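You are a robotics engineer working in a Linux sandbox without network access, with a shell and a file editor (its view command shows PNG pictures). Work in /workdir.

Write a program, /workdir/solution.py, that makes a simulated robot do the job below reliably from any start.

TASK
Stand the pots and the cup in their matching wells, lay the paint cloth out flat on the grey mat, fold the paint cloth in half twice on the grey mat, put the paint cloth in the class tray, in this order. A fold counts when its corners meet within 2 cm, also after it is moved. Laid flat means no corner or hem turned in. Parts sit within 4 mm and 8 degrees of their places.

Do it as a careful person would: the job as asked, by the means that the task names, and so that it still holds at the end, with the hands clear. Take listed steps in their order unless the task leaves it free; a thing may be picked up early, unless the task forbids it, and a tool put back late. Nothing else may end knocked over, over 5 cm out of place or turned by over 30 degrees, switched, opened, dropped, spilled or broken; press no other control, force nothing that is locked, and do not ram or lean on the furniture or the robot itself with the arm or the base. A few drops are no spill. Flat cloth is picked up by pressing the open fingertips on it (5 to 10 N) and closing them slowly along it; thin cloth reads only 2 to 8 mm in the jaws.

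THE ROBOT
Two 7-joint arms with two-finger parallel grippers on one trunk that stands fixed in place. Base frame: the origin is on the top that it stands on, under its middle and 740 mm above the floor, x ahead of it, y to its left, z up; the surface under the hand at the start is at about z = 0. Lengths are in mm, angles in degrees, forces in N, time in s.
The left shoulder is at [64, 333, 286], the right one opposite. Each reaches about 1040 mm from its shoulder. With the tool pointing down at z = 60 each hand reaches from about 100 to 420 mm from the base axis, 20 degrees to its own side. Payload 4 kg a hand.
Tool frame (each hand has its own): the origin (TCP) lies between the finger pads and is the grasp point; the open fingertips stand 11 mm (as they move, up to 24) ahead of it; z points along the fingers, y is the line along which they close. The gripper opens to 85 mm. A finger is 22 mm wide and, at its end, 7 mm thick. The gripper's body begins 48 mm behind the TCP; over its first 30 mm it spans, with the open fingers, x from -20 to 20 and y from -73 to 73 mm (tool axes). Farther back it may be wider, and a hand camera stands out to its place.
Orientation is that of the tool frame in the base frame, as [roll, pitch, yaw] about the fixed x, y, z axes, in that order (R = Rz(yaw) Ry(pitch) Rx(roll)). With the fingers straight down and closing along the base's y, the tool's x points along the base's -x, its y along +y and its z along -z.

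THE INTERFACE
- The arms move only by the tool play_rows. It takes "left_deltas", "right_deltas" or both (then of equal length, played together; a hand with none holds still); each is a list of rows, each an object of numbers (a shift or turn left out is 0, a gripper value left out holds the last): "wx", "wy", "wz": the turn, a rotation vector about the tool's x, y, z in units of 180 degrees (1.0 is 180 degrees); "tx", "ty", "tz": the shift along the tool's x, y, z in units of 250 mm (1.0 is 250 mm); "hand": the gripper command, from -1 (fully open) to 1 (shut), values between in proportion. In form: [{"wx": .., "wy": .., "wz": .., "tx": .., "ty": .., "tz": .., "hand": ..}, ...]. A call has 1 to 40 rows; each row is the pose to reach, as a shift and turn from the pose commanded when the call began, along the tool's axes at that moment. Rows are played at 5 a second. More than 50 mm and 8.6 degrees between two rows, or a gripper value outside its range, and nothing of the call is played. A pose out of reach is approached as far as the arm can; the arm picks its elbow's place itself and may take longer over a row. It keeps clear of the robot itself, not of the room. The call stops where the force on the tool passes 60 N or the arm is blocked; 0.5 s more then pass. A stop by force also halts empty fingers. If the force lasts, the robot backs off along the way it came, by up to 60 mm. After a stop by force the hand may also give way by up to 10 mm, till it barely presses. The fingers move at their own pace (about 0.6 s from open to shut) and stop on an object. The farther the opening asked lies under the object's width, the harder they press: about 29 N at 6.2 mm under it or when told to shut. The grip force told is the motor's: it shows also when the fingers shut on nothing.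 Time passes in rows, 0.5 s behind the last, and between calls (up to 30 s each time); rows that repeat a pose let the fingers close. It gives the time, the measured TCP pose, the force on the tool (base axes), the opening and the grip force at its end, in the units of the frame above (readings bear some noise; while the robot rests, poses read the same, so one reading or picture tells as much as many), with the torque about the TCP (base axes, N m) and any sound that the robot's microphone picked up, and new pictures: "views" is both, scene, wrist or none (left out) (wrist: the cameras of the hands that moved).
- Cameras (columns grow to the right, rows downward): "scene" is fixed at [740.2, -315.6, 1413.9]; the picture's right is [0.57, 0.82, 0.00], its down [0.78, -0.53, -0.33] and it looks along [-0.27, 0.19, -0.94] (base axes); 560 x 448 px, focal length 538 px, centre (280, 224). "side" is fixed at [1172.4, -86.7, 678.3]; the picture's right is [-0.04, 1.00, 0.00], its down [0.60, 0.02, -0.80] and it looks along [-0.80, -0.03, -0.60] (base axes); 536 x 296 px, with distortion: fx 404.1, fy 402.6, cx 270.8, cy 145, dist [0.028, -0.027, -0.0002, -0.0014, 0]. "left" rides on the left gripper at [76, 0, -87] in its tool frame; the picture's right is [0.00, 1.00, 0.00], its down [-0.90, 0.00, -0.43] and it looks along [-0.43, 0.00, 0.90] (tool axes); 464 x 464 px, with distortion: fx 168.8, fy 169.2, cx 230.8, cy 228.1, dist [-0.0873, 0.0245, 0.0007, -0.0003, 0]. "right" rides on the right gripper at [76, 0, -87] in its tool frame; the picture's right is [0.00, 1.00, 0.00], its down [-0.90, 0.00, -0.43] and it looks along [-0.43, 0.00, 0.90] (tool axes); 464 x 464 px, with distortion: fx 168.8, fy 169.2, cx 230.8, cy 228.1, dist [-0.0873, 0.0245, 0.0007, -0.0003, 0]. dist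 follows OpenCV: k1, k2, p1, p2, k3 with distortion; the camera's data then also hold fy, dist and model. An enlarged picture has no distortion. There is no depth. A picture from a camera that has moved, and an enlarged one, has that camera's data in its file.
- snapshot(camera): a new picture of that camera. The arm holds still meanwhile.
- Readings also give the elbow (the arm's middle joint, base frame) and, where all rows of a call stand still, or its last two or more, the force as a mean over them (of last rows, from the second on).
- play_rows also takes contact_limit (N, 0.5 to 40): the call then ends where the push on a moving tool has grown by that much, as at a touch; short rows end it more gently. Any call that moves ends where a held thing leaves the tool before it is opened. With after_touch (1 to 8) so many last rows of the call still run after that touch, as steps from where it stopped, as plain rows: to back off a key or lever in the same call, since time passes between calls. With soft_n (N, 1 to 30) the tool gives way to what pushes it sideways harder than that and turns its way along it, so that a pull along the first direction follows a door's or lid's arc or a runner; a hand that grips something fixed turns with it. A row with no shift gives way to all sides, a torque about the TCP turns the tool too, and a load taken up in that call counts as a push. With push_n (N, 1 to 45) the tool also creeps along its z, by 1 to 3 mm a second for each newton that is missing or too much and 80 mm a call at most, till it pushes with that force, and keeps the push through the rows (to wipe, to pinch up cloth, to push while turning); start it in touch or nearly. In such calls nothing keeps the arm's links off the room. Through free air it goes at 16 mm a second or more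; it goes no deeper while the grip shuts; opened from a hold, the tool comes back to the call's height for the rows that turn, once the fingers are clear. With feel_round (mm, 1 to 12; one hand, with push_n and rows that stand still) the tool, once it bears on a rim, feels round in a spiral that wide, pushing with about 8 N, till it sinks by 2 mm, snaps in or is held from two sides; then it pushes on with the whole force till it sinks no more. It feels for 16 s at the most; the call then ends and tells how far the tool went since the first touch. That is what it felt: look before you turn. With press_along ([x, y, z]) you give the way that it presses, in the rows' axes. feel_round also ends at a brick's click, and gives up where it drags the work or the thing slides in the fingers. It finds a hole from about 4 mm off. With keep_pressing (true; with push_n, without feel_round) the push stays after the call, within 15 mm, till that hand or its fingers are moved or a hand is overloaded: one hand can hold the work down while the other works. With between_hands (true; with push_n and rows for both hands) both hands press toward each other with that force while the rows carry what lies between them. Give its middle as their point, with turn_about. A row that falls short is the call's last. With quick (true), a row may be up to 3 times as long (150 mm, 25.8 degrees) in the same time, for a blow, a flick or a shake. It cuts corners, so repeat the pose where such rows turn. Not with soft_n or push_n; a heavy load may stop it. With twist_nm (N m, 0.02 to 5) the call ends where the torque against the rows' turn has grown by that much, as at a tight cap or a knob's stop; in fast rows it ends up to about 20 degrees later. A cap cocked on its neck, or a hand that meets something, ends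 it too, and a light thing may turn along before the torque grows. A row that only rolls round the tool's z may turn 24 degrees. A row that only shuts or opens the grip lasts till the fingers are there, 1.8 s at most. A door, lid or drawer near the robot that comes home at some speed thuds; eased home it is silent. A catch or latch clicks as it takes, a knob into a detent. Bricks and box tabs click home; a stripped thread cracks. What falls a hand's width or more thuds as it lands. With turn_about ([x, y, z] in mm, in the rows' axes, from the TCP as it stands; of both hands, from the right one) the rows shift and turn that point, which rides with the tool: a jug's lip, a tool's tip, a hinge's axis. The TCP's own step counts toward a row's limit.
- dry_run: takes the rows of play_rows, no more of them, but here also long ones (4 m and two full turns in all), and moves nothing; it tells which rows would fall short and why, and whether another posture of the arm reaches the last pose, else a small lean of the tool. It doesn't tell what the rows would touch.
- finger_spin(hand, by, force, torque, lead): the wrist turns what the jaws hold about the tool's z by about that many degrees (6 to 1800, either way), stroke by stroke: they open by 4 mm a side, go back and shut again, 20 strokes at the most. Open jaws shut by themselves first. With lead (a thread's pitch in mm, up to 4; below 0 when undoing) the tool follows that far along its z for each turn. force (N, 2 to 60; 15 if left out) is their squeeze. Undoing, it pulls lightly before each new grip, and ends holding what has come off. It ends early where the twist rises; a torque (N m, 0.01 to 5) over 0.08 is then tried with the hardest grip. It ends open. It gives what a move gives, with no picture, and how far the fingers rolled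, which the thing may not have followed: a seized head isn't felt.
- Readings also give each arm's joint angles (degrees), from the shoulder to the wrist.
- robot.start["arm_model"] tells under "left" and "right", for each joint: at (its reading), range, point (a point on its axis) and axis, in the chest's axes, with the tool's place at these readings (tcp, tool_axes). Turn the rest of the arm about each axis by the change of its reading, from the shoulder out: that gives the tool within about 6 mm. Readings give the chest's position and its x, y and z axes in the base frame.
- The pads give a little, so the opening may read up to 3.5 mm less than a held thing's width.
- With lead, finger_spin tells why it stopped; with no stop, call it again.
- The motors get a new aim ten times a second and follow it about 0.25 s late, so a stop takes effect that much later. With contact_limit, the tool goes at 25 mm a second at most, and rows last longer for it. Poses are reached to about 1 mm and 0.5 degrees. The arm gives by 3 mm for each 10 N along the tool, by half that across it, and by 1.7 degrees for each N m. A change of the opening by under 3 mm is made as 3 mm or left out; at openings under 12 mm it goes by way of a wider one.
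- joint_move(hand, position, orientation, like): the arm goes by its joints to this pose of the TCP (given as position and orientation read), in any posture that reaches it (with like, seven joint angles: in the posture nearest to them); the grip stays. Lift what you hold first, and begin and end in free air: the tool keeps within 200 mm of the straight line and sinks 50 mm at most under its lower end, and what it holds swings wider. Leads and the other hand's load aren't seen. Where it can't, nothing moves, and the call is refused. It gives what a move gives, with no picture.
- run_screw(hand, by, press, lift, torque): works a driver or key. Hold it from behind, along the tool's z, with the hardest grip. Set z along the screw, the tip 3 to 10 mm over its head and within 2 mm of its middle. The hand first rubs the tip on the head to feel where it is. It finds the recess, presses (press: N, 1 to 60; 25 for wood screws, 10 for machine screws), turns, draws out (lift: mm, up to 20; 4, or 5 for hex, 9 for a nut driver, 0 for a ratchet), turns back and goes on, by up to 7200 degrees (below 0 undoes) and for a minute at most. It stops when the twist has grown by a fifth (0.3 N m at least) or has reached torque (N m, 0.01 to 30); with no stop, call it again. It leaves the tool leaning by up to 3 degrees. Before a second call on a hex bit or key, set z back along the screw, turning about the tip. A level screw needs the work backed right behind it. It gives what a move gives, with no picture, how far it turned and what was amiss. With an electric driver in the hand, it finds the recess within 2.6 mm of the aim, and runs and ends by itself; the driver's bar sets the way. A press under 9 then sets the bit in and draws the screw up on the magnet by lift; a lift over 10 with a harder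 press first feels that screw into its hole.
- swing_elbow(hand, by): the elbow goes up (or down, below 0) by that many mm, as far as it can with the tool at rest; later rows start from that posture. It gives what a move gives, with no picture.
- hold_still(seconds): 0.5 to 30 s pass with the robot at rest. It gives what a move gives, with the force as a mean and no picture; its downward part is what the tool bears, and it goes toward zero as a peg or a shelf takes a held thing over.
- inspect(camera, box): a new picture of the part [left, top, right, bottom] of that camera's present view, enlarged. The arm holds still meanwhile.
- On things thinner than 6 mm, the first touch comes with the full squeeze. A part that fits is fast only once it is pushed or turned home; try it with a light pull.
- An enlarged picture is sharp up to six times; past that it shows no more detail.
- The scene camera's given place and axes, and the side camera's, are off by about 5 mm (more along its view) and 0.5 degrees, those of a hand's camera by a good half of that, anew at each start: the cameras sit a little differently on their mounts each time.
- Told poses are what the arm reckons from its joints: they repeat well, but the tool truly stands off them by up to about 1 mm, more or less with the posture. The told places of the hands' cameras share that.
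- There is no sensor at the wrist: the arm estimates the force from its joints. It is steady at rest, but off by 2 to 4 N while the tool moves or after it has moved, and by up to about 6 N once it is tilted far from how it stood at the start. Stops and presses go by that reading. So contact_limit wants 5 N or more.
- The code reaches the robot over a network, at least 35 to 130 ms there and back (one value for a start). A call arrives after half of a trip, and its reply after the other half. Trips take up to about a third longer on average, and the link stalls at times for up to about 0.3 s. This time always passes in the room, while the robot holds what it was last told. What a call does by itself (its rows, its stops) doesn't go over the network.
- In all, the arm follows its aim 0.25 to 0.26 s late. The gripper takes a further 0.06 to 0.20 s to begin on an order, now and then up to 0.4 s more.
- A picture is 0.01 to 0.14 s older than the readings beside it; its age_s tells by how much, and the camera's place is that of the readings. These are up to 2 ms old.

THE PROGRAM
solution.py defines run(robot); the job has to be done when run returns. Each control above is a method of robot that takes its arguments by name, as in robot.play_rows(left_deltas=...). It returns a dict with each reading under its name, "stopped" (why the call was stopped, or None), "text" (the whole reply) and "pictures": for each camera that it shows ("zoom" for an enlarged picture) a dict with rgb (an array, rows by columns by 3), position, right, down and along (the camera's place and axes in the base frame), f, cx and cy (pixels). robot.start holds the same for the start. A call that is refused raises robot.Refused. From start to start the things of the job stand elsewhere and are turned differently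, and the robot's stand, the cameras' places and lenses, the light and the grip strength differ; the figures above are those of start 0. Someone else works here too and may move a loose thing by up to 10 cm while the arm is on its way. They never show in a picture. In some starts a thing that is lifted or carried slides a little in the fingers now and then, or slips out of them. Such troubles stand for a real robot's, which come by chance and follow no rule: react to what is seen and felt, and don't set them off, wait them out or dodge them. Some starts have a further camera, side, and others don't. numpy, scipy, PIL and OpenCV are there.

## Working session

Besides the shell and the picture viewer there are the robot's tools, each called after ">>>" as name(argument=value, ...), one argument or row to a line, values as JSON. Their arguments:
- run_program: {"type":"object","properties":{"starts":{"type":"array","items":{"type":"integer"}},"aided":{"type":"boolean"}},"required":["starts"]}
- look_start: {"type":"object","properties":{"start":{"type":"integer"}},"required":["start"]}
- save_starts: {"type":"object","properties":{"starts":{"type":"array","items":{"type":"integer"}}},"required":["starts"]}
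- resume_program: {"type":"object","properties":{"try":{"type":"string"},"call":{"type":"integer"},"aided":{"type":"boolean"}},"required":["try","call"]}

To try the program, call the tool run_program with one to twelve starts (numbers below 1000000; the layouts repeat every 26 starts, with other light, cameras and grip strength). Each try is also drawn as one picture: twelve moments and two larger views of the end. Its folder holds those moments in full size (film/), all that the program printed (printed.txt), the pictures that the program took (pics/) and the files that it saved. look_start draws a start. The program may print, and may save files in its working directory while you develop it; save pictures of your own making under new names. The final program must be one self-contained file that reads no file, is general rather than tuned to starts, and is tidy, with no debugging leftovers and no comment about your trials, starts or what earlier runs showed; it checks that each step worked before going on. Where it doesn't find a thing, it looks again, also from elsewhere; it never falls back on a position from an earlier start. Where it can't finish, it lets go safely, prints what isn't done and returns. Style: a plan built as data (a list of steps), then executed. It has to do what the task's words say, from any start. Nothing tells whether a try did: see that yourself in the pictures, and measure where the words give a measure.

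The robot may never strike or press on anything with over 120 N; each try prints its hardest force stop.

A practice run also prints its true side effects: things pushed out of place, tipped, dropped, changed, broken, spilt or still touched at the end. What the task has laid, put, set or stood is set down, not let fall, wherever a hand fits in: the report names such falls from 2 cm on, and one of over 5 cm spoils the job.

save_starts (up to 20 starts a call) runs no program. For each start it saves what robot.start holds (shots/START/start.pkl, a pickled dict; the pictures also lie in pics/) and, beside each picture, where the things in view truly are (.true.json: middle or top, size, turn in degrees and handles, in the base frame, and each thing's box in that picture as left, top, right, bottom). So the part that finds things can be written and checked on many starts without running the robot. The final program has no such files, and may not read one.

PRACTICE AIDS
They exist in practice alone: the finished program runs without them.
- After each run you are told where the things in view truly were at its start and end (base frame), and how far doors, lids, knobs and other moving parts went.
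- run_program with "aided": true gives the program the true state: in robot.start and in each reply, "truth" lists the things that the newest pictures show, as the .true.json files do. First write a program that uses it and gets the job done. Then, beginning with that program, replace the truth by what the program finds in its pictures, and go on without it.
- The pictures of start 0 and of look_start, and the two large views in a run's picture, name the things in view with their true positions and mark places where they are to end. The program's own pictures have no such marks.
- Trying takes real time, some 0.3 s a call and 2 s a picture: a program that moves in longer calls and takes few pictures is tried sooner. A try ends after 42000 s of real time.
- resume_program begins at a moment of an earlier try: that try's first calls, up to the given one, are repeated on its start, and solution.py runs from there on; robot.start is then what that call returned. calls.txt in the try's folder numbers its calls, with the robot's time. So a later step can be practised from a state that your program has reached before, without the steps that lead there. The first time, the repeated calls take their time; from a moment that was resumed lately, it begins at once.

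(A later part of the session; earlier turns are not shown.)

```bash
cd /workdir && cat src/b_camera.py; grep -n "def hand_balls" -A32 src/*.py | cut -d- -f3- | head -70; grep -n "^PARK\|^ROBOT_POSTS\|^UP\|^def other" src/*.py
```

```text
WOOD = np.array([166.0, 136.0, 97.0])


def ramp(value, zero, one):
    return np.clip((value - zero) / (one - zero), 0.0, 1.0)


class View:
    """One picture with its camera."""

    def __init__(self, picture, gap=None):
        self.rgb = np.asarray(picture["rgb"]).astype(np.float32)
        self.position = np.array(picture["position"], float)
        self.axes = np.array([picture["right"], picture["down"], picture["along"]], float)
        self.focal = np.array([picture["f"], picture.get("fy") or picture["f"]], float)
        self.centre = np.array([picture["cx"], picture["cy"]], float)
        self.dist = np.array(picture["dist"] if picture.get("dist") is not None else np.zeros(5), float)
        self.clear = np.ones(self.rgb.shape[:2], np.float32)
        if gap is not None:
            self.clear[self.fingers(gap)] = 0

    def fingers(self, gap):
        """The part of a hand camera's picture that its own gripper covers at this opening."""
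        rows, columns = np.indices(self.rgb.shape[:2])
        across = np.abs(columns - self.centre[0]) / self.focal[0]
        pad = gap / 252.0
        edge = np.interp(across, (pad - 0.03, pad - 0.02, pad + 0.11, pad + 0.25, pad + 0.5, 1.4),
                         (0.6, 0.08, 0.08, 0.31, 0.35, 0.85))
        return (rows - self.centre[1]) / self.focal[1] > edge

    def remounted(self, error):
        """This view with the camera shifted (mm) and turned (degrees) along its own axes."""
        view = copy.copy(self)
        view.position = self.position + error[:3] @ self.axes
        view.axes = Rotation.from_rotvec(error[3:], degrees=True).as_matrix().T @ self.axes
        return view

    def pixels(self, points):
        """Where points of the base frame show; far outside for points behind the camera."""
        local = (np.asarray(points, float) - self.position) @ self.axes.T
        depth = np.maximum(local[..., 2], 1e-3)
        x, y = local[..., 0] / depth, local[..., 1] / depth
        r2 = np.minimum(x * x + y * y, 9.0)
        k1, k2, p1, p2, k3 = self.dist
        radial = 1 + r2 * (k1 + r2 * (k2 + r2 * k3))
        bent = np.stack([x * radial + 2 * p1 * x * y + p2 * (r2 + 2 * x * x),
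                         y * radial + p1 * (r2 + 2 * y * y) + 2 * p2 * x * y], -1)
        return np.clip(bent * self.focal + self.centre - 0.5, -5000, 5000)

    def sample(self, image, points):
        """The image's values at a two-dimensional array of points, 0 where they don't show."""
        pixels = self.pixels(points).astype(np.float32)
        return cv2.remap(image, pixels[..., 0], pixels[..., 1], cv2.INTER_LINEAR, borderValue=0)

    def shade(self):
        return np.log(self.rgb + 20.0)

    def tones(self):
        """Logarithms of red and of blue over green, and of the brightness, balanced on the wood."""
        rgb = cv2.GaussianBlur(self.rgb, (0, 0), 0.6) + 6.0
        table = Grid((0, -500), (620, 300), 8.0).points()
        seen = self.sample(rgb, table)[self.sample(self.clear, table) > 0.99]
        red, blue = seen[:, 0] / seen[:, 1], seen[:, 2] / seen[:, 1]
        wood = seen[(red > 1.08) & (red < 1.45) & (blue > 0.55) & (blue < 0.83)]
        if len(wood) > 100:
            rgb = rgb * ((WOOD + 6.0) / np.median(wood, axis=0)).astype(np.float32)
        r, g, b = np.log(rgb).transpose(2, 0, 1)
        return r - g, b - g, g - np.float32(math.log(WOOD[1] + 6.0))

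    def paints(self):
        """For each paint, how much each pixel looks like it."""
        red, blue, light = self.tones
        level = np.clip(128 + 80 * light * self.clear, 0, 255).astype(np.uint8)
        light = light - np.clip((cv2.medianBlur(level, 121) - np.float32(128)) / 80, -0.6, 0.3)
        plain = ramp(np.abs(red), 0.17, 0.10) * ramp(blue, -0.24, -0.15) * ramp(blue, 0.30, 0.20)
        dull = ramp(red, -0.17, -0.10) * ramp(red, 0.40, 0.30) * ramp(blue, -0.48, -0.38) * ramp(blue, 0.30, 0.20)
        return {"white": plain * ramp(blue, -0.13, -0.07) * ramp(light, 0.12, 0.32),
                "black": np.maximum(plain * ramp(light, -0.15, -0.30), dull * ramp(light, -0.55, -0.80)),
                "yellow": ramp(red, 0.26, 0.16) * ramp(red, -0.20, -0.12) * ramp(blue + red, -0.30, -0.44),
                "red": ramp(red, 0.48, 0.70),
                "blue": ramp(blue, 0.22, 0.42),
                "green": ramp(red, -0.12, -0.25) * ramp(blue, -0.02, -0.12),
                "teal": ramp(red, -0.35, -0.55) * ramp(blue, -0.15, -0.08) * ramp(blue, 0.35, 0.25),
                "beige": (ramp(red, 0.15, 0.10) * ramp(red, -0.06, -0.02) * ramp(blue, -0.06, -0.10)
                          * ramp(blue, -0.45, -0.38))}


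class Grid:
    """A level raster in the base frame: rows run along x, columns along y."""

    def __init__(self, low, high, step):
        self.low, self.step = np.array(low, float), step
        self.x, self.y = np.meshgrid(np.arange(low[0], high[0], step), np.arange(low[1], high[1], step), indexing="ij")

    @classmethod
    def around(cls, centre, radius, step):
        return cls(np.asarray(centre)[:2] - radius, np.asarray(centre)[:2] + radius, step)

    def points(self, z=0.0):
        return np.stack([self.x, self.y, np.full(self.x.shape, float(z))], -1)

    def place(self, cells):
        return self.low + np.asarray(cells, float) * self.step

    def cell(self, xy):
        return (np.asarray(xy, float)[..., :2] - self.low) / self.step

    def peak(self, score):
        cell = np.unravel_index(np.argmax(score), score.shape)
        return self.place(cell), float(score[cell])

    def ring_mean(self, image, outer, inner=-1.0):
        reach = int(outer / self.step)
        distance = np.hypot(*np.mgrid[-reach:reach + 1, -reach:reach + 1]) * self.step
        kernel = ((distance <= outer) & (distance > inner)).astype(np.float32)
        return cv2.filter2D(image, -1, kernel / kernel.sum(), borderType=cv2.BORDER_CONSTANT)

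src/d_pots.py:30:def hand_balls(gap):
    """Balls (x, y, z, radius in the tool frame) that cover the open hand and the wrist."""
    balls = [(0, 0, -68, 21), (76, 0, -87, 25), (40, 0, -100, 25), (0, 0, -112, 38), (0, 0, -145, 46),
             (0, 0, -190, 50), (60, 0, -170, 35), (0, 0, -250, 50), (0, 0, -310, 60)]
    for side in (-1, 1):
        balls += [(x, side * (gap / 2 + 3.5), z, 4) for x in (-8, 0, 8) for z in (20, 12)]
        balls += [(0, side * (gap / 2 + 6), -2, 12), (0, side * (gap / 2 + 16), -32, 18)]
        balls += [(0, side * y, -68, 21) for y in (25, 48)]
    return np.array(balls, float)


def clearance(pose, gap, posts):
    """The least room between the hand and upright posts (x, y, radius, top)."""
    balls = hand_balls(gap)
    centres = pose.p + balls[:, :3] @ pose.axes.T
    beside = np.hypot(centres[:, :1] - posts[:, 0], centres[:, 1:2] - posts[:, 1]) - posts[:, 2]
    above = centres[:, 2:] - posts[:, 3]
    distance = np.where((beside > 0) | (above > 0), np.hypot(np.maximum(beside, 0), np.maximum(above, 0)),
                        np.maximum(beside, above))
    return float((distance - balls[:, 3:]).min(initial=1000.0))


def cloth_posts(views):
    """Upright posts that fill the heap of cloth."""
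    grid = Grid(*TABLE, 4.0)
    seen = [view.sample(view.clear, grid.points()) for view in views]
    tops = np.zeros(grid.x.shape)
    for z in (5, 20, 35):
        cloth = [view.sample(np.maximum(view.paints["beige"], view.paints["red"]), grid.points(z)) for view in views]
        likely = np.min([1 - shown * (1 - share) for shown, share in zip(seen, cloth)], axis=0) * np.max(seen, axis=0)
        labels, _ = ndimage.label(ndimage.binary_opening(cv2.blur(likely, (3, 3)) > 0.4, np.ones((3, 3))))
        tops[labels == 1 + np.argmax(np.bincount(labels.ravel(), minlength=2)[1:])] = z + 10
    tops = np.maximum(tops, np.minimum(80, 8 * ndimage.distance_transform_edt(tops > 0)))
src/a_motion.py:14:UPPER_ARM, FOREARM, WRIST_TO_TCP = 421.0, 314.0, 309.5
src/c_rigid.py:8:UP = np.array([0.0, 0.0, 1.0])
src/d_pots.py:3:PARK = {"left": Pose((400, 540, 330), 150), "right": Pose((460, -470, 330), 110)}
src/d_pots.py:5:ROBOT_POSTS = np.array([(0, 0, 48, 50), (52, -11, 15, 105), (52, 11, 15, 105), (25, 0, 28, 105), (-10, 0, 28, 200),
src/d_pots.py:13:def other(hand):
```

```bash
cd /workdir && ls runs/031_start13 runs/032_start13 runs/033_start13 runs/033_start13/pics | tr '\n' ' '; cat tile.py; cat sights.py | head -30; cat st.py; grep -h "PINCH 82\|FOLDED" runs/034_start*/log.txt | cut -c1-120 | head -70
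```

```text
runs/031_start13: calls.txt film film.png log.txt pics printed.txt sight01.png sight02.png sight03.png solution.py  runs/032_start13: calls.txt film film.png log.txt pics printed.txt sight01.png sight02.png sight03.png solution.py x_closed.png x_ridge.png  runs/033_start13: calls.txt film film.png log.txt pics printed.txt sight01.png sight02.png sight03.png solution.py x_closed.png x_ridge.png  runs/033_start13/pics: 101_zoom.json 101_zoom.png 102_right.json 102_right.png 103_zoom.json 103_zoom.png 110_right.json 110_right.png 111_zoom.json 111_zoom.png 114_right.json 114_right.png 115_zoom.json 115_zoom.png 119_scene.json 119_scene.png 121_scene.json 121_scene.png 123_left.json 123_left.png 123_right.json 123_right.png 124_zoom.json 124_zoom.png 130_scene.json 130_scene.png 133_scene.json 133_scene.png 135_scene.json 135_scene.png 137_left.json 137_left.png 137_right.json 137_right.png 138_zoom.json 138_zoom.png import sys,cv2,numpy as np
# tile.py out cols scale files...
out,cols,sc=sys.argv[1],int(sys.argv[2]),float(sys.argv[3]); F=sys.argv[4:]
ims=[cv2.imread(f) for f in F]
ims=[cv2.resize(i,None,fx=sc,fy=sc,interpolation=cv2.INTER_AREA if sc<1 else cv2.INTER_CUBIC) for i in ims]
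H=max(i.shape[0] for i in ims);W=max(i.shape[1] for i in ims)
rows=(len(ims)+cols-1)//cols
M=np.zeros((rows*H,cols*W,3),np.uint8)
for k,(i,f) in enumerate(zip(ims,F)):
    cv2.putText(i,f.split('/')[-1][:-4],(3,14),0,0.45,(0,255,255),1)
    M[k//cols*H:k//cols*H+i.shape[0],k%cols*W:k%cols*W+i.shape[1]]=i
cv2.imwrite(out,M)
import sys,glob,os,cv2,numpy as np,dev
run=sys.argv[1]; rows=[]; sz=int(os.environ.get('SZ',150)); mx=int(os.environ.get('MAX',10))
for s in sys.argv[2:]:
    s,_,sel=s.partition(':'); fs=sorted(glob.glob(f'runs/{run}_start{s}/sight*.png')); ims=[]
    for f in fs:
        k=int(f[-6:-4])
        if sel and str(k) not in sel.split(','): continue
        im=cv2.imread(f)[...,::-1]; m=int(os.environ.get('CROP',30)); im=im[m:-m,m:-m]
        im=cv2.resize(im,(sz,sz),interpolation=cv2.INTER_AREA if sz<im.shape[0] else cv2.INTER_CUBIC); cv2.putText(im,f'{s}:{k}',(2,11),0,0.4,(255,255,0),1); ims.append(im)
    rows.append(ims[:mx])
n=max(map(len,rows)); z=np.zeros((sz,sz,3),np.uint8)
dev.save('a.png',dev.tiles([i for r in rows for i in r],int(os.environ['COLS'])) if os.environ.get('COLS') else dev.tiles([i for r in rows for i in r+[z]*(n-len(r))],n))
"""one-line-per-event summary: st.py RUN [starts]"""
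import sys,re,glob
run=sys.argv[1]
for d in sorted(glob.glob(f'runs/{run}_start*'),key=lambda d:int(d.split('start')[1])):
    s=d.split('start')[1]
    if sys.argv[2:] and s not in sys.argv[2:]: continue
    out=[]
    for l in open(d+'/log.txt'):
        l=l.strip().replace('np.float64','')
        if l.startswith('DONE find the grey'): out.append('pots@%d'%float(l.split()[-1]))
        elif l.startswith('SIGHT'): out.append('#'+l.split()[1]) if '-n' in sys.argv[0] else None; k=l.split()[1]
        elif l.startswith('PINCH'): out.append('p'+'/'.join(h[0].upper()+g for h,g in re.findall(r"'(\w+)': \(([\d.]+)",l)))
        elif l.startswith('SPAN'): out.append('S'+re.search(r' (\d+) ',l)[1])
        elif l.startswith('MISHAP'): out.append('!'+('noway' if 'no way' in l else 'lost' if 'left the' in l else l[7:27]))
        elif l.startswith('FLAT'): out.append(f'\n   FLAT#{k}@%d'%float(l.split()[1]))
        elif l.startswith('FOLDED'):
            e=[round(float(x)) for x in re.search(r'\[(.*?)\]',l)[1].split()]
            if min(e)>-40: out.append(f'F#{k}{e}'.replace(' ','')+(l.split('TRUE')[1].replace(' ','') if 'TRUE' in l else ''))
        elif l.startswith('SETBACK'): out.append('SETBACK\n  ')
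        elif l.startswith('DONE put'): out.append('TRAY-OK')
        elif l.startswith(('TROUBLE','END')) or 'Error' in l: out.append(l[:60])
    print(s+':',' '.join(out))
FOLDED excess [9.7 4.6 9.3 1.7] 0.525 0.998 TRUE (5, 2, 278)
PINCH 82.0 {'right': (3.9, 9)}
PINCH 82.0 {'left': (3.9, 12)}
FOLDED excess [ 1.1  3.6  7.  16.4] 0.273 0.996 TRUE (15, 21, 28)
FOLDED excess [-75.8 -54.5 -68.5 -41.6] 0.275 0.992 TRUE (15, 21, 28)
FOLDED excess [8.4 4.  4.6 1.4] 0.518 0.999 TRUE (3, 3, 277)
PINCH 82.0 {'right': (8.4, 12)}
PINCH 82.0 {'left': (6.0, 12)}
FOLDED excess [-0.6 -3.5  8.8 11.7] 0.261 0.998 TRUE (4, 27, 32)
FOLDED excess [-75.3 -62.8 -67.6 -46.4] 0.264 0.997 TRUE (4, 27, 32)
FOLDED excess [8.7 2.9 4.3 2. ] 0.518 0.999 TRUE (1, 1, 275)
PINCH 82.0 {'right': (7.2, 11)}
PINCH 82.0 {'left': (7.9, 8)}
FOLDED excess [ -0.4 -12.7  13.   33.3] 0.267 0.971 TRUE (54, 1, 54)
FOLDED excess [-78.4 -70.5 -60.9 -25.1] 0.269 0.967 TRUE (54, 1, 54)
FOLDED excess [2.9 2.6 9.3 1.3] 0.516 1.0 TRUE (5, 4, 278)
PINCH 82.0 {'right': (6.4, 8)}
PINCH 82.0 {'left': (6.0, 11)}
FOLDED excess [-5.2 -1.5  8.4  8.8] 0.256 0.995 TRUE (2, 23, 23)
FOLDED excess [-11.9  10.4  52.5 130.3] 0.326 0.825 TRUE (134, 119, 134)
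FOLDED excess [ -6.5  14.5  55.4 133.9] 0.337 0.821 TRUE (134, 119, 134)
FOLDED excess [-81.  -46.2 -21.7  78.8] 0.337 0.817 TRUE (134, 119, 134)
FOLDED excess [11.   5.8  6.7  1.2] 0.524 0.997 TRUE (6, 1, 279)
PINCH 82.0 {'right': (6.1, 8)}
PINCH 82.0 {'left': (8.0, 12)}
FOLDED excess [-0.8  2.7  8.1 18.6] 0.273 0.996 TRUE (20, 18, 35)
FOLDED excess [-76.2 -56.1 -68.1 -39.6] 0.275 0.994 TRUE (20, 18, 35)
FOLDED excess [10.8  2.1  4.9  4.1] 0.522 1.0 TRUE (3, 2, 276)
PINCH 82.0 {'right': (4.9, 10)}
PINCH 82.0 {'left': (7.2, 9)}
FOLDED excess [-0.8 -5.3 10.1 36.4] 0.275 0.971 TRUE (52, 3, 52)
FOLDED excess [-77.7 -64.2 -63.5 -20.7] 0.278 0.968 TRUE (52, 3, 52)
FOLDED excess [7.5 2.  5.  4. ] 0.52 1.001 TRUE (2, 2, 276)
PINCH 82.0 {'right': (7.2, 9)}
PINCH 82.0 {'left': (4.7, 10)}
FOLDED excess [-1.9 -4.8  7.8  5.3] 0.254 1.002 TRUE (19, 5, 24)
FOLDED excess [13.8 28.4  4.5 28.1] 0.275 0.881 TRUE (6, 6, 14)
FOLDED excess [ 32.8 -21.2  10.4  39.4] 0.285 1.012 TRUE (6, 6, 14)
FOLDED excess [-45.7 -72.1 -65.  -20.5] 0.292 1.002 TRUE (6, 6, 14)
FOLDED excess [7.2 2.3 7.1 4.7] 0.523 1.001 TRUE (5, 3, 279)
PINCH 82.0 {'right': (7.6, 11)}
PINCH 82.0 {'left': (5.6, 10)}
FOLDED excess [  5.9  37.   32.2 100.7] 0.332 0.818 TRUE (165, 130, 165)
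FOLDED excess [-69.5 -13.6 -49.   30.5] 0.334 0.827 TRUE (165, 130, 165)
FOLDED excess [5.7 1.4 9.  5.6] 0.521 0.997 TRUE (7, 1, 277)
PINCH 82.0 {'right': (8.4, 9)}
PINCH 82.0 {'left': (4.5, 10)}
FOLDED excess [-1.4 -7.8 11.4 29.9] 0.269 0.978 TRUE (45, 1, 45)
FOLDED excess [-76.9 -66.6 -63.1 -27.2] 0.273 0.974 TRUE (45, 1, 45)
FOLDED excess [  7.  -12.1  16.1  -3.7] 0.498 0.997 TRUE (11, 9, 285)
FOLDED excess [8.5 2.1 4.8 2.6] 0.52 1.004 TRUE (1, 5, 278)
PINCH 82.0 {'left': (3.6, 14)}
PINCH 82.0 {'right': (6.0, 9)}
FOLDED excess [3.  5.  2.7 4.5] 0.263 1.002 TRUE (4, 11, 13)
FOLDED excess [11.  57.3  7.4 77. ] 0.326 0.843 TRUE (187, 201, 206)
FOLDED excess [20.4  7.   4.5 65.3] 0.314 0.945 TRUE (187, 201, 206)
FOLDED excess [-43.7 -43.6 -68.7  73.6] 0.334 0.817 TRUE (187, 201, 206)
FOLDED excess [ 8.   4.1 11.1  1.4] 0.521 0.992 TRUE (5, 5, 280)
PINCH 82.0 {'left': (5.1, 9)}
PINCH 82.0 {'right': (4.5, 11)}
FOLDED excess [ 0.9  3.6 15.5 -2.7] 0.255 0.979 TRUE (17, 3, 44)
FOLDED excess [21.  58.8  3.1 49.6] 0.316 0.851 TRUE (21, 2, 32)
FOLDED excess [27.3 55.4  6.9 56.6] 0.326 0.85 TRUE (21, 2, 32)
FOLDED excess [-53.   20.  -67.6  -7.3] 0.315 0.787 TRUE (21, 2, 32)
FOLDED excess [8.2 2.3 8.5 4.2] 0.524 1.0 TRUE (4, 3, 279)
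PINCH 82.0 {'right': (3.5, 10)}
PINCH 82.0 {'left': (6.7, 11)}
FOLDED excess [-0.6 -2.9 15.8 20. ] 0.27 0.98 TRUE (31, 2, 31)
FOLDED excess [-75.5 -63.1 -57.8 -35.9] 0.274 0.977 TRUE (31, 2, 31)
```

```bash
cd /workdir && python3 tile.py v/a.png 4 0.7 runs/032_start13/x_closed.png runs/032_start13/x_ridge.png runs/033_start13/x_closed.png runs/033_start13/x_ridge.png && python3 -c "
import cv2; print(cv2.imread('v/a.png').shape)"
```

```text
(325, 1300, 3)
```

View /workdir/v/a.png

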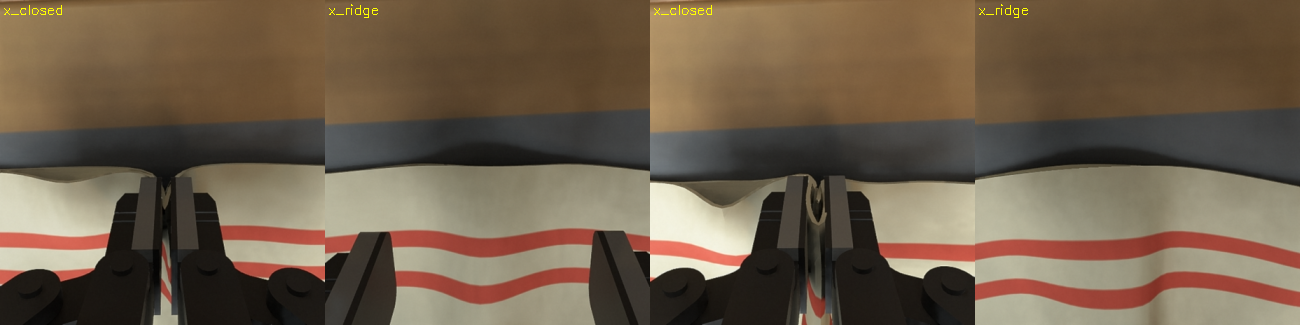

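```bash
cd /workdir && for s in 16 4 5 7; do echo == $s; grep -A60 "DONE fold the cloth a second" runs/034_start$s/log.txt | grep "PINCH\|press\|PEEK\|SIGHT" | head -6 | cut -c1-170; done; grep -A30 "tray check" runs/033_start13/log.txt | grep "PINCH\|press\|PEEK\|MISM" | cut -c1-170; cat sh.sh
```

```text
== 16
== 4
   press left 4.5 5.3
   press right 3.4 6.0
PINCH 50.0 {'left': (8.6, 8), 'right': (7.6, 9)}
PEEK trayhang None ('[[640,-214,50],[638,-222,52],[666,-229,62],[640,-228,49]]', 0.08)
SIGHT 9 right 423.5 ('[[594,-217,9],[591,-222,7],[595,-225,13],[599,-230,10]]', 0.26) [(3, 5, -1, 0.86, 1.0)]
SIGHT 10 right 425.5 ('[[594,-217,9],[591,-222,7],[595,-225,13],[599,-230,10]]', 0.26) [(3, 6, -1, 0.83, 1.0)]
== 5
== 7
   press left 7.4 3.6
   press right 4.3 5.4
PINCH 50.0 {'left': (12.0, 7), 'right': (10.8, 8)}
PEEK trayhang None ('[[616,-260,1],[627,-450,54],[628,-448,29],[618,-235,8]]', 0.12)
SIGHT 9 right 399.1 ('[[628,-263,9],[600,-448,14],[608,-442,19],[571,-244,27]]', 0.27) [(1, 126, -1, 1.0, 1.0), (2, 9, 1, 0.96, 1.0)]
SIGHT 10 right 401.1 ('[[628,-263,9],[600,-448,14],[608,-442,19],[571,-244,27]]', 0.27) [(1, 128, -1, 0.99, 1.0), (2, 10, 1, 0.96, 1.0)]
#!/bin/sh
# short log: sh.sh RUN START [pattern]
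grep -E "${3:-^(V|MAT|SIGHT|PINCH|SPAN|PEEK (edge|over)|MISHAP|FLAT|FOLD|MISM|.*Trouble|.*Error|   sides|  plan)}" runs/$1_start$2/log.txt | sed 's/Corner(xy=array(\([^)]*\)), course=np.float64(\([-0-9]*\)[^)]*)[^)]*)/K/; s/np.float64//g; s/, /,/g; s/array([^)]*)//g' | cut -c1-${W:-190}
```

```bash
cd /workdir && python3 st.py 034 | cut -c1-330 | head -60
```

```text
1: pots@150 pL3.9 pR3.1 S439 pL2.9 S371 pL4.7/R3.1 S378 
   FLAT#7@329 pR3.1/L3.1 F#8[10,5,9,2](5,2,278) pR3.9 pL3.9 F#9[1,4,7,16](15,21,28) SETBACK
   pL12.0 !noway !noway !noway pL9.1 !noway !noway !noway pL7.3 !noway TROUBLE time END 688.1 6321
4: pots@146 pL4.0 pR7.6 !lost pR2.9 S309 pL3.2 S377 
   FLAT#6@309 pR3.6/L2.9 F#7[8,2,5,4](2,2,276) pR7.2 pL4.7 F#8[-2,-5,8,5](19,5,24) pL8.6/R7.6 F#9[14,28,4,28](6,6,14) SETBACK
   F#10[33,-21,10,39](6,6,14) pR5.0 pL2.5 S233 pR2.9 S311 pL2.9 S385 !noway pR2.9 S438 pL3.6 S376 TROUBLE time END 671.2 6202
5: pots@138 pL4.0 pR2.4 S439 pL4.4 pR3.6 S439 pL3.6/R3.2 S373 
   FLAT#9@360 pR2.4/L2.4 F#10[7,2,7,5](5,3,279) pR7.6 pL5.6 F#11[6,37,32,101](165,130,165) SETBACK
   pL3.6 pR4.0 S376 !noway !noway !noway pL4.8 pR2.8 S388 pL2.4 S331 pL2.4 S221 pR2.4 S422 TROUBLE time END 694.6 6147
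6: pots@142 pL2.7 pR2.4 S425 pL2.7/R2.4 S376 
   FLAT#6@279 pR2.4/L2.4 F#7[6,1,9,6](7,1,277) pR8.4 pL4.5 F#8[-1,-8,11,30](45,1,45) SETBACK
   pL3.6 pR3.3 S425 pL2.7 S370 
   FLAT#14@483 pR3.9/L2.4 F#15[7,-12,16,-4](11,9,285) SETBACK
   pL2.7 !noway !noway !noway pL4.8 pR4.5 S333 TROUBLE time END 726.4 6249
7: pots@148 pL2.7 pR3.9 S415 pL3.3/R3.6 S374 
   FLAT#6@291 pR2.4/L2.4 F#7[8,2,5,3](1,5,278) pL3.6 pR6.0 F#8[3,5,3,4](4,11,13) pL12.0/R10.8 F#9[11,57,7,77](187,201,206) SETBACK
   F#10[20,7,4,65](187,201,206) pR2.4 pL3.6 S415 pL9.6/R3.9 S376 
   FLAT#17@533 pR3.6/L2.7 F#18[8,4,11,1](5,5,280) pL5.1 pR4.5 F#19[1,4,16,-3](17,3,44) pL9.6/R4.5 F#20[21,59,3,50](21,2,32) SETBACK
   F#21[27,55,7,57](21,2,32) pR6.0 !noway TROUBLE time END 724.3 6228
8: pots@137 pL5.1 pR6.7 S430 pL4.5 S369 !noway pR5.1 S436 pR6.1 S376 
   FLAT#8@371 pR3.5/L3.5 F#9[8,2,8,4](4,3,279) pR3.5 pL6.7 F#10[-1,-3,16,20](31,2,31) SETBACK
   pL7.7 !noway !noway !noway pL12.0 !noway !noway !noway pL13.6 TROUBLE time END 697.7 6334
14: pots@134 pL3.1 pR5.2 S437 pL6.6 pR4.5 S438 pL4.5 S377 !noway pR3.8 S437 pL2.4 S439 pR3.5 S380 pL3.1/R3.5 S372 !noway pR2.8 !lost pR4.5 S416 pR4.9 S373 !noway TROUBLE the cloth wouldn't lie flat END 647.3 5847
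15: pots@136 pL4.4 pR6.8 S422 pR2.4 S216 pL3.2 !lost pL4.0 S397 pL4.4 S322 pR4.4 S312 pR6.4 S251 pR6.8 S439 pL4.8 S378 
   FLAT#12@532 pR4.0/L3.6 F#13[8,4,5,1](3,3,277) pR8.4 pL6.0 F#14[-1,-4,9,12](4,27,32) SETBACK
   pL8.8 TROUBLE time END 673.0 6294
16: pots@152 pL2.9 pR4.0 S440 pL4.7 pR3.2 S439 pL2.9 S372 !noway pR5.0 S378 pR2.9 S438 pL2.9 S374 
   FLAT#12@485 pR2.9/L3.2 F#13[9,3,4,2](1,1,275) pR7.2 pL7.9 F#14[0,-13,13,33](54,1,54) SETBACK
   pL8.6 !noway !noway !noway pL10.8 TROUBLE time END 704.9 6306
17: pots@137 pL2.8 pR2.8 S439 pL4.0/R2.4 S222 pL2.4 S427 pR3.6 S374 
   FLAT#8@359 pR3.6/L2.4 F#9[3,3,9,1](5,4,278) pR6.4 pL6.0 F#10[-5,-2,8,9](2,23,23) pL3.6/R12.8 F#12[-12,10,52,130](134,119,134) SETBACK
   F#13[-6,14,55,134](134,119,134) pR11.2 pL4.0 S377 pR20.0 !lost !noway !noway pL5.2 pR12.0 S333 pL7.2 S402 TROUBLE time END 701.1 6188
20: pots@145 pL4.4 pR2.9 S437 pL4.8 S388 pL5.1/R3.6 S383 
   FLAT#7@323 pR2.5/L4.4 F#8[11,6,7,1](6,1,279) pR6.1 pL8.0 F#9[-1,3,8,19](20,18,35) SETBACK
   pL5.5 !noway !noway !noway pL5.5 !noway !noway !noway pL4.0 pR6.1 S359 pL5.1 S328 TROUBLE time END 709.5 6340
22: pots@153 pR2.0 pL2.3 S403 pL5.5/R4.9 S382 pL2.0 S251 pL2.3 S438 pR4.3 S381 
   FLAT#9@407 pL2.3/R3.2 F#10[11,2,5,4](3,2,276) pR4.9 pL7.2 F#11[-1,-5,10,36](52,3,52) SETBACK
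   pL12.8 !noway !noway !noway pR8.7 !noway !noway TROUBLE time END 680.4 6212
```

```bash
cd /workdir && grep -n "PINCH 50.0 {'left': (12.0" -B6 -A8 runs/034_start7/log.txt | cut -c1-220; grep -n "PINCH 50.0 {'left': (3.6, .*12.8" -A5 runs/034_start17/log.txt | cut -c1-220; grep -n "PINCH 50.0 {'left': (8.6" -A5 runs/034_start4/log.txt | cut -c1-220; ls runs/034_start7/pics | grep scene.png | tr '\n' ' '; grep -n "" runs/034_start7/calls.txt | awk '$2>385 && $2<400' | tr '\n' ';'
```

```text
262-   dry: every row is in reach
263-     . t=374.7 R2542 l:[521.3,158.2,73.4] F[2,-1,0] g50.1 q[11,37,-4,105,-17,30,-88] r:[515.9,-14.2,72.4] F[-1,0,0] g50.1 q[14,45,-26,95,21,34,40] 
264-     . t=376.9 R2557 l:[521.3,157.1,25.6] F[-2,-1,7] g50.4 q[10,43,-5,106,-18,24,-86] r:[516.2,-13.3,26.0] F[0,0,4] g50.4 q[17,49,-23,96,23,27,38] 
265-   press left 7.4 3.6
266-   press right 4.3 5.4
267-     . t=379.9 R2605 l:[541.5,156.3,27.2] F[-3,-2,7] g12.0 q[10,44,-5,103,-17,26,-87] r:[537.4,-13.8,27.5] F[-3,1,8] g10.8 q[15,50,-24,93,23,29,40] 
268:PINCH 50.0 {'left': (12.0, 7), 'right': (10.8, 8)}
269-     . t=380.9 R2620 l:[543.6,157.4,53.4] F[-1,-2,-2] g4.5 q[12,43,-2,95,-15,40,-90] r:[539.1,-15.2,53.5] F[-1,1,-1] g10.5 q[12,52,-29,84,19,43,45] 
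270-     . t=386.6 R2699 l:[626.5,-273.7,170.2] F[1,-3,0] g4.5 q[44,59,3,44,-17,47,-124] r:[629.3,-451.4,175.7] F[-1,2,0] g10.5 q[-33,50,-35,63,16,75,93] 
271-PEEK trayhang None ('[[616,-260,1],[627,-450,54],[628,-448,29],[618,-235,8]]', 0.12)
272-     . t=390.6 R2756 l:[499.9,-279.6,43.2] F[4,-3,8] g4.5 q[53,70,7,35,-15,66,-136] r:[495.0,-450.3,36.3] F[0,0,-1] g10.5 q[-44,49,-34,100,21,42,92] 
273-     . t=393.2 R2794 l:[491.2,-279.2,96.4] F[0,-2,1] g36.3 q[54,67,8,33,-15,72,-137] r:[488.2,-449.2,96.4] F[0,2,0] g36.3 q[-47,42,-38,100,18,49,94] 
274-     . t=399.1 R2809 l:[402.4,540.5,328.4] F[1,-3,-1] g85.2 q[-50,14,-23,87,5,79,57] r:[446.1,-359.1,216.6] F[-1,0,0] g85.2 q[-15,18,-14,104,5,60,-5] right left
275-SIGHT 9 right 399.1 ('[[628,-263,9],[600,-448,14],[608,-442,19],[571,-244,27]]', 0.27) [(1, 126, -1, 1.0, 1.0), (2, 9, 1, 0.96, 1.0)]
276-FOLDED excess [11.  57.3  7.4 77. ] 0.326 0.843 TRUE (187, 201, 206)
307:PINCH 50.0 {'left': (3.6, 8), 'right': (12.8, 6)}
308-     . t=459.6 R3591 l:[530.1,219.3,54.2] F[0,0,2] g2.0 q[8,40,4,102,-26,38,-81] r:[549.9,55.8,54.5] F[0,0,0] g8.4 q[10,63,-49,72,39,56,38] 
309-     . t=465.6 R3681 l:[631.1,-228.7,169.5] F[0,1,0] g2.0 q[43,58,10,45,-24,53,-119] r:[631.1,-398.5,174.1] F[1,1,-1] g7.6 q[-37,56,-57,66,32,77,78] 
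310-PEEK trayhang None ('[[659,-235,50],[677,-313,6],[679,-317,1],[629,-248,27]]', 0.12)
311-     . t=469.5 R3739 l:[498.1,-230.6,36.9] F[-1,0,1] g2.0 q[52,64,11,52,-22,57,-126] r:[495.6,-394.9,39.2] F[2,0,2] g8.4 q[-49,56,-53,104,42,46,68] 
312-     . t=472.7 R3785 l:[491.7,-230.5,97.4] F[1,1,1] g36.0 q[53,59,12,51,-21,63,-128] r:[487.7,-394.5,96.9] F[0,0,0] g36.0 q[-52,50,-58,102,36,53,70] 
277:PINCH 50.0 {'left': (8.6, 8), 'right': (7.6, 9)}
278-     . t=404.5 R3122 l:[552.9,209.7,54.0] F[-2,-2,-2] g6.5 q[11,43,7,96,-26,42,-79] r:[559.2,45.9,54.5] F[1,4,-2] g4.7 q[16,57,-32,72,21,50,46] 
279-     . t=410.5 R3221 l:[621.3,-229.5,170.5] F[-2,-4,-1] g6.5 q[45,57,12,47,-26,53,-120] r:[631.6,-396.9,174.7] F[0,6,-1] g4.7 q[-31,50,-40,65,18,74,89] 
280-PEEK trayhang None ('[[640,-214,50],[638,-222,52],[666,-229,62],[640,-228,49]]', 0.08)
281-     . t=414.9 R3304 l:[493.3,-236.8,39.1] F[-1,-6,0] g6.8 q[54,63,13,53,-24,56,-128] r:[497.7,-404.1,39.4] F[2,6,4] g4.7 q[-41,48,-36,103,23,40,87] 
282-     . t=417.9 R3357 l:[487.3,-233.1,96.0] F[-3,2,-1] g36.4 q[55,59,14,52,-23,62,-130] r:[489.5,-406.5,96.8] F[1,0,-2] g36.4 q[-44,42,-40,102,19,48,89] 
000_scene.png 096_scene.png 122_scene.png 125_scene.png 141_scene.png 144_scene.png 154_scene.png 166_scene.png 168_scene.png 183_scene.png 185_scene.png 197_scene.png 226_scene.png 229_scene.png 244_scene.png 247_scene.png 256_scene.png 268_scene.png 270_scene.png 284_scene.png 286_scene.png 297_scene.png 162:162 386.6 s play_rows;163:163 386.7 s snapshot;164:164 390.6 s play_rows;165:165 393.2 s play_rows;166:166 399.1 s play_rows;167:167 399.1 s inspect;
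```

```bash
cd /workdir
ls shots/13/pics; cat dev.py | head -30; cat src/x_lab.py | head -70
```

```text
000_left.json
000_left.png
000_left.true.json
000_right.json
000_right.png
000_right.true.json
000_scene.json
000_scene.png
000_scene.true.json
000_side.json
000_side.png
000_side.true.json
import pickle, json, glob, os, sys
import numpy as np, cv2
def load(*parts):
    ns={}
    src=''.join(open(f'/workdir/src/{p}.py').read() for p in parts)
    exec(compile(src,'parts','exec'),ns); return ns
def shot(i): return pickle.load(open(f'/workdir/shots/{i}/start.pkl','rb'))
def true(i):
    T={}
    for f in glob.glob(f'/workdir/shots/{i}/pics/*.true.json'):
        for t in json.load(open(f))['things']:
            n=t['name'].split()[0]
            if n=='class': n='tray' if 'centre' in t else 'floor'
            T[n]=t
    return T
def pic(f):
    f=f[:-4] if f.endswith('.png') else f
    d=json.load(open(f+'.json')); d['rgb']=cv2.imread(f+'.png')[...,::-1].copy(); return d
def save(f,im): cv2.imwrite('/workdir/v/'+f,np.ascontiguousarray(np.clip(im,0,255).astype(np.uint8)[...,::-1]) if im.ndim==3 else im)
def tiles(ims,cols):
    H=max(i.shape[0] for i in ims);W=max(i.shape[1] for i in ims)
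    M=np.zeros(((len(ims)+cols-1)//cols*H,cols*W,3),np.uint8)
    for k,i in enumerate(ims):
        if i.ndim==2: i=np.dstack([i]*3)
        M[k//cols*H:k//cols*H+i.shape[0],k%cols*W:k%cols*W+i.shape[1]]=np.clip(i,0,255)
    return M
import re
def runviews(run,ns,hand='right',gap=None):
    """wrist views of a run with the mount from its log; .tcp is worked out from the camera"""
    m=np.zeros(6); gaps=[]
import os, re
def closeup(W, hand, target, offset, name, z=130, r=32):
    g = W.rig
    pose = camera_over(hand, target[:2] + np.array(offset), z)
    W.hands.go(W.hands.approach({hand: pose}), rest=1, views='wrist')
    v = g.view(hand); px = v.pixels([target + r * np.array(d) for d in ((1,0,0),(-1,0,0),(0,1,0),(0,-1,0),(0,0,1),(0,0,-.3))])
    c = (px.min(0) + px.max(0)) / 2; h = max((px.max(0) - px.min(0)).max() / 2, 30)
    box = np.clip([c - h, c + h], 0, 464).round().astype(int).ravel().tolist()
    z = g.call('inspect', camera=hand, box=box)['pictures']['zoom']
    cv2.imwrite(name + '.png', np.asarray(z['rgb'])[..., ::-1])
def lens(W, tag):
    r = W.rig.call('snapshot', camera='scene'); t = thing(r, 'paint cloth')
    if not t: return log(tag, 'no truth')
    C = np.array(t[0]['own_corners']); W.C = C
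    log('LENS', tag, short_truth(W.rig, r), [round(norm(C[i] - C[(i + 1) % 4])) for i in range(4)])

def aimed(hand, target, direction, dist):
    best = None
    for tilt, head, yaw in itertools.product((0, 20, 35, 50, 65), range(0, 360, 30), range(0, 360, 30)):
        pose = Pose((0, 0, 0), yaw, tilt * along(head))
        pose = wound(hand, pose.but(p=target - dist * direction - pose.axes @ CAMERA_ON_TOOL))
        local = pose.axes.T @ direction
        off = math.degrees(math.acos(np.clip(local @ unit([0.0, 0, 1.0]), -1, 1)))
        if off < 30 and easy(hand, pose) and tip_of(pose)[2] > 50:
            cost = off + 0.3 * tilt + 0.1 * abs(pose.yaw - azimuth(hand, pose) - 180)
            if best is None or cost < best[0]: best = cost, pose
def shot(W, hand, target, name, r=40):
    g = W.rig; v = g.view(hand); px = v.pixels([target + r * np.array(d) for d in np.vstack([np.eye(3), -np.eye(3)])])
    c = v.pixels([target])[0]; h = max((px.max(0) - px.min(0)).max() / 2, 30)
    box = np.clip([c - h, c + h], 0, 464).round().astype(int).ravel().tolist()
    z = g.call('inspect', camera=hand, box=box)['pictures']['zoom']
    cv2.imwrite(name + '.png', np.asarray(z['rgb'])[..., ::-1])
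def rub(W, hand, pts, yaw, press=2.0, turn=0, speed=30, gap=0, lift=30):
    g, H = W.rig, W.hands
    base = wound(hand, tip_pose(at(pts[0], 0), yaw, (0, 0)))
    P = lambda xy, z, t=0: pressed(base.but(p=base.p + at(np.array(xy) - pts[0], z), yaw=base.yaw + t), gap, 0)
    if norm(g.pose(hand).p - base.p) > 150: H.go(H.approach({hand: P(pts[0], 25)}), gap=gap)
    else: H.go({hand: [g.pose(hand).but(z=max(g.pose(hand).p[2], P(pts[0], 25).p[2])), P(pts[0], 25)]}, gap=gap)
    g.move({hand: [P(pts[0], 6)]}, speed=100, gap=gap)
    g.move({hand: [P(pts[0], -press)] + [P(q, -press, turn) for q in pts[1:]]}, speed=speed, pressing=True, gap=gap)
    log('   F', g.now[hand + '_ft_force'])
    if lift: g.move({hand: [P(pts[-1], 5, turn), P(pts[-1], lift, turn)]}, speed=60)
def grab(W, hand, xy, across, gap=44, up=20, away=(0, 0)):
    g, H = W.rig, W.hands
    p = Pinch(xy, across, gap)
    plan = H.plan([Move(0, {hand: p}, {hand: [(at(xy, up), 0), (at(xy + away, 3), 0)]})])
    try:
        H.pinch(plan); H.carry(plan, 0, speed=80)
    except Mishap as m: log('MISHAP', m)
    H.release([hand])
def arch(W, hand, corner, d, s, g0, g1, drag, name, press=2.0):
    g, H = W.rig, W.hands
    xy = corner + s * d
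    base = wound(hand, tip_pose(at(xy, 0), heading(d), (0, 0)))
    P = lambda gap, fwd, depth: pressed(base.shifted(at(fwd * d, 0)), gap, depth)
    if norm(g.pose(hand).p - base.p) > 150: H.go(H.approach({hand: P(g0, 0, -25)}), gap=g0)
    else: H.go({hand: [g.pose(hand).but(z=max(g.pose(hand).p[2], P(g0, 0, -25).p[2])), P(g0, 0, -25)]}, gap=g0)
    steps = [(g0, 0, -12), (g0, 0, -5), (g0, 0, -1), (g0, 0, press)] + [(x, 0, press) for x in np.linspace(g0, g1, 6)] + [(g1, 0, press)] * 2
    g.play({hand: [(P(*st), st[0]) for st in steps]}, pressing=True, views='wrist')
    log('LENS arch', short_truth(g), g.now[hand + '_ft_force']); shot(W, hand, at(corner + 20 * d, 10), name, 45)
    steps = [(g1 + (g0 - g1) * k / 10, drag * k / 10, press) for k in range(1, 11)] + [(g0, drag, press)] * 2 + [(g0, drag, -5), (g0, drag, -20)]
    g.play({hand: [(P(*st), st[0]) for st in steps]})
```

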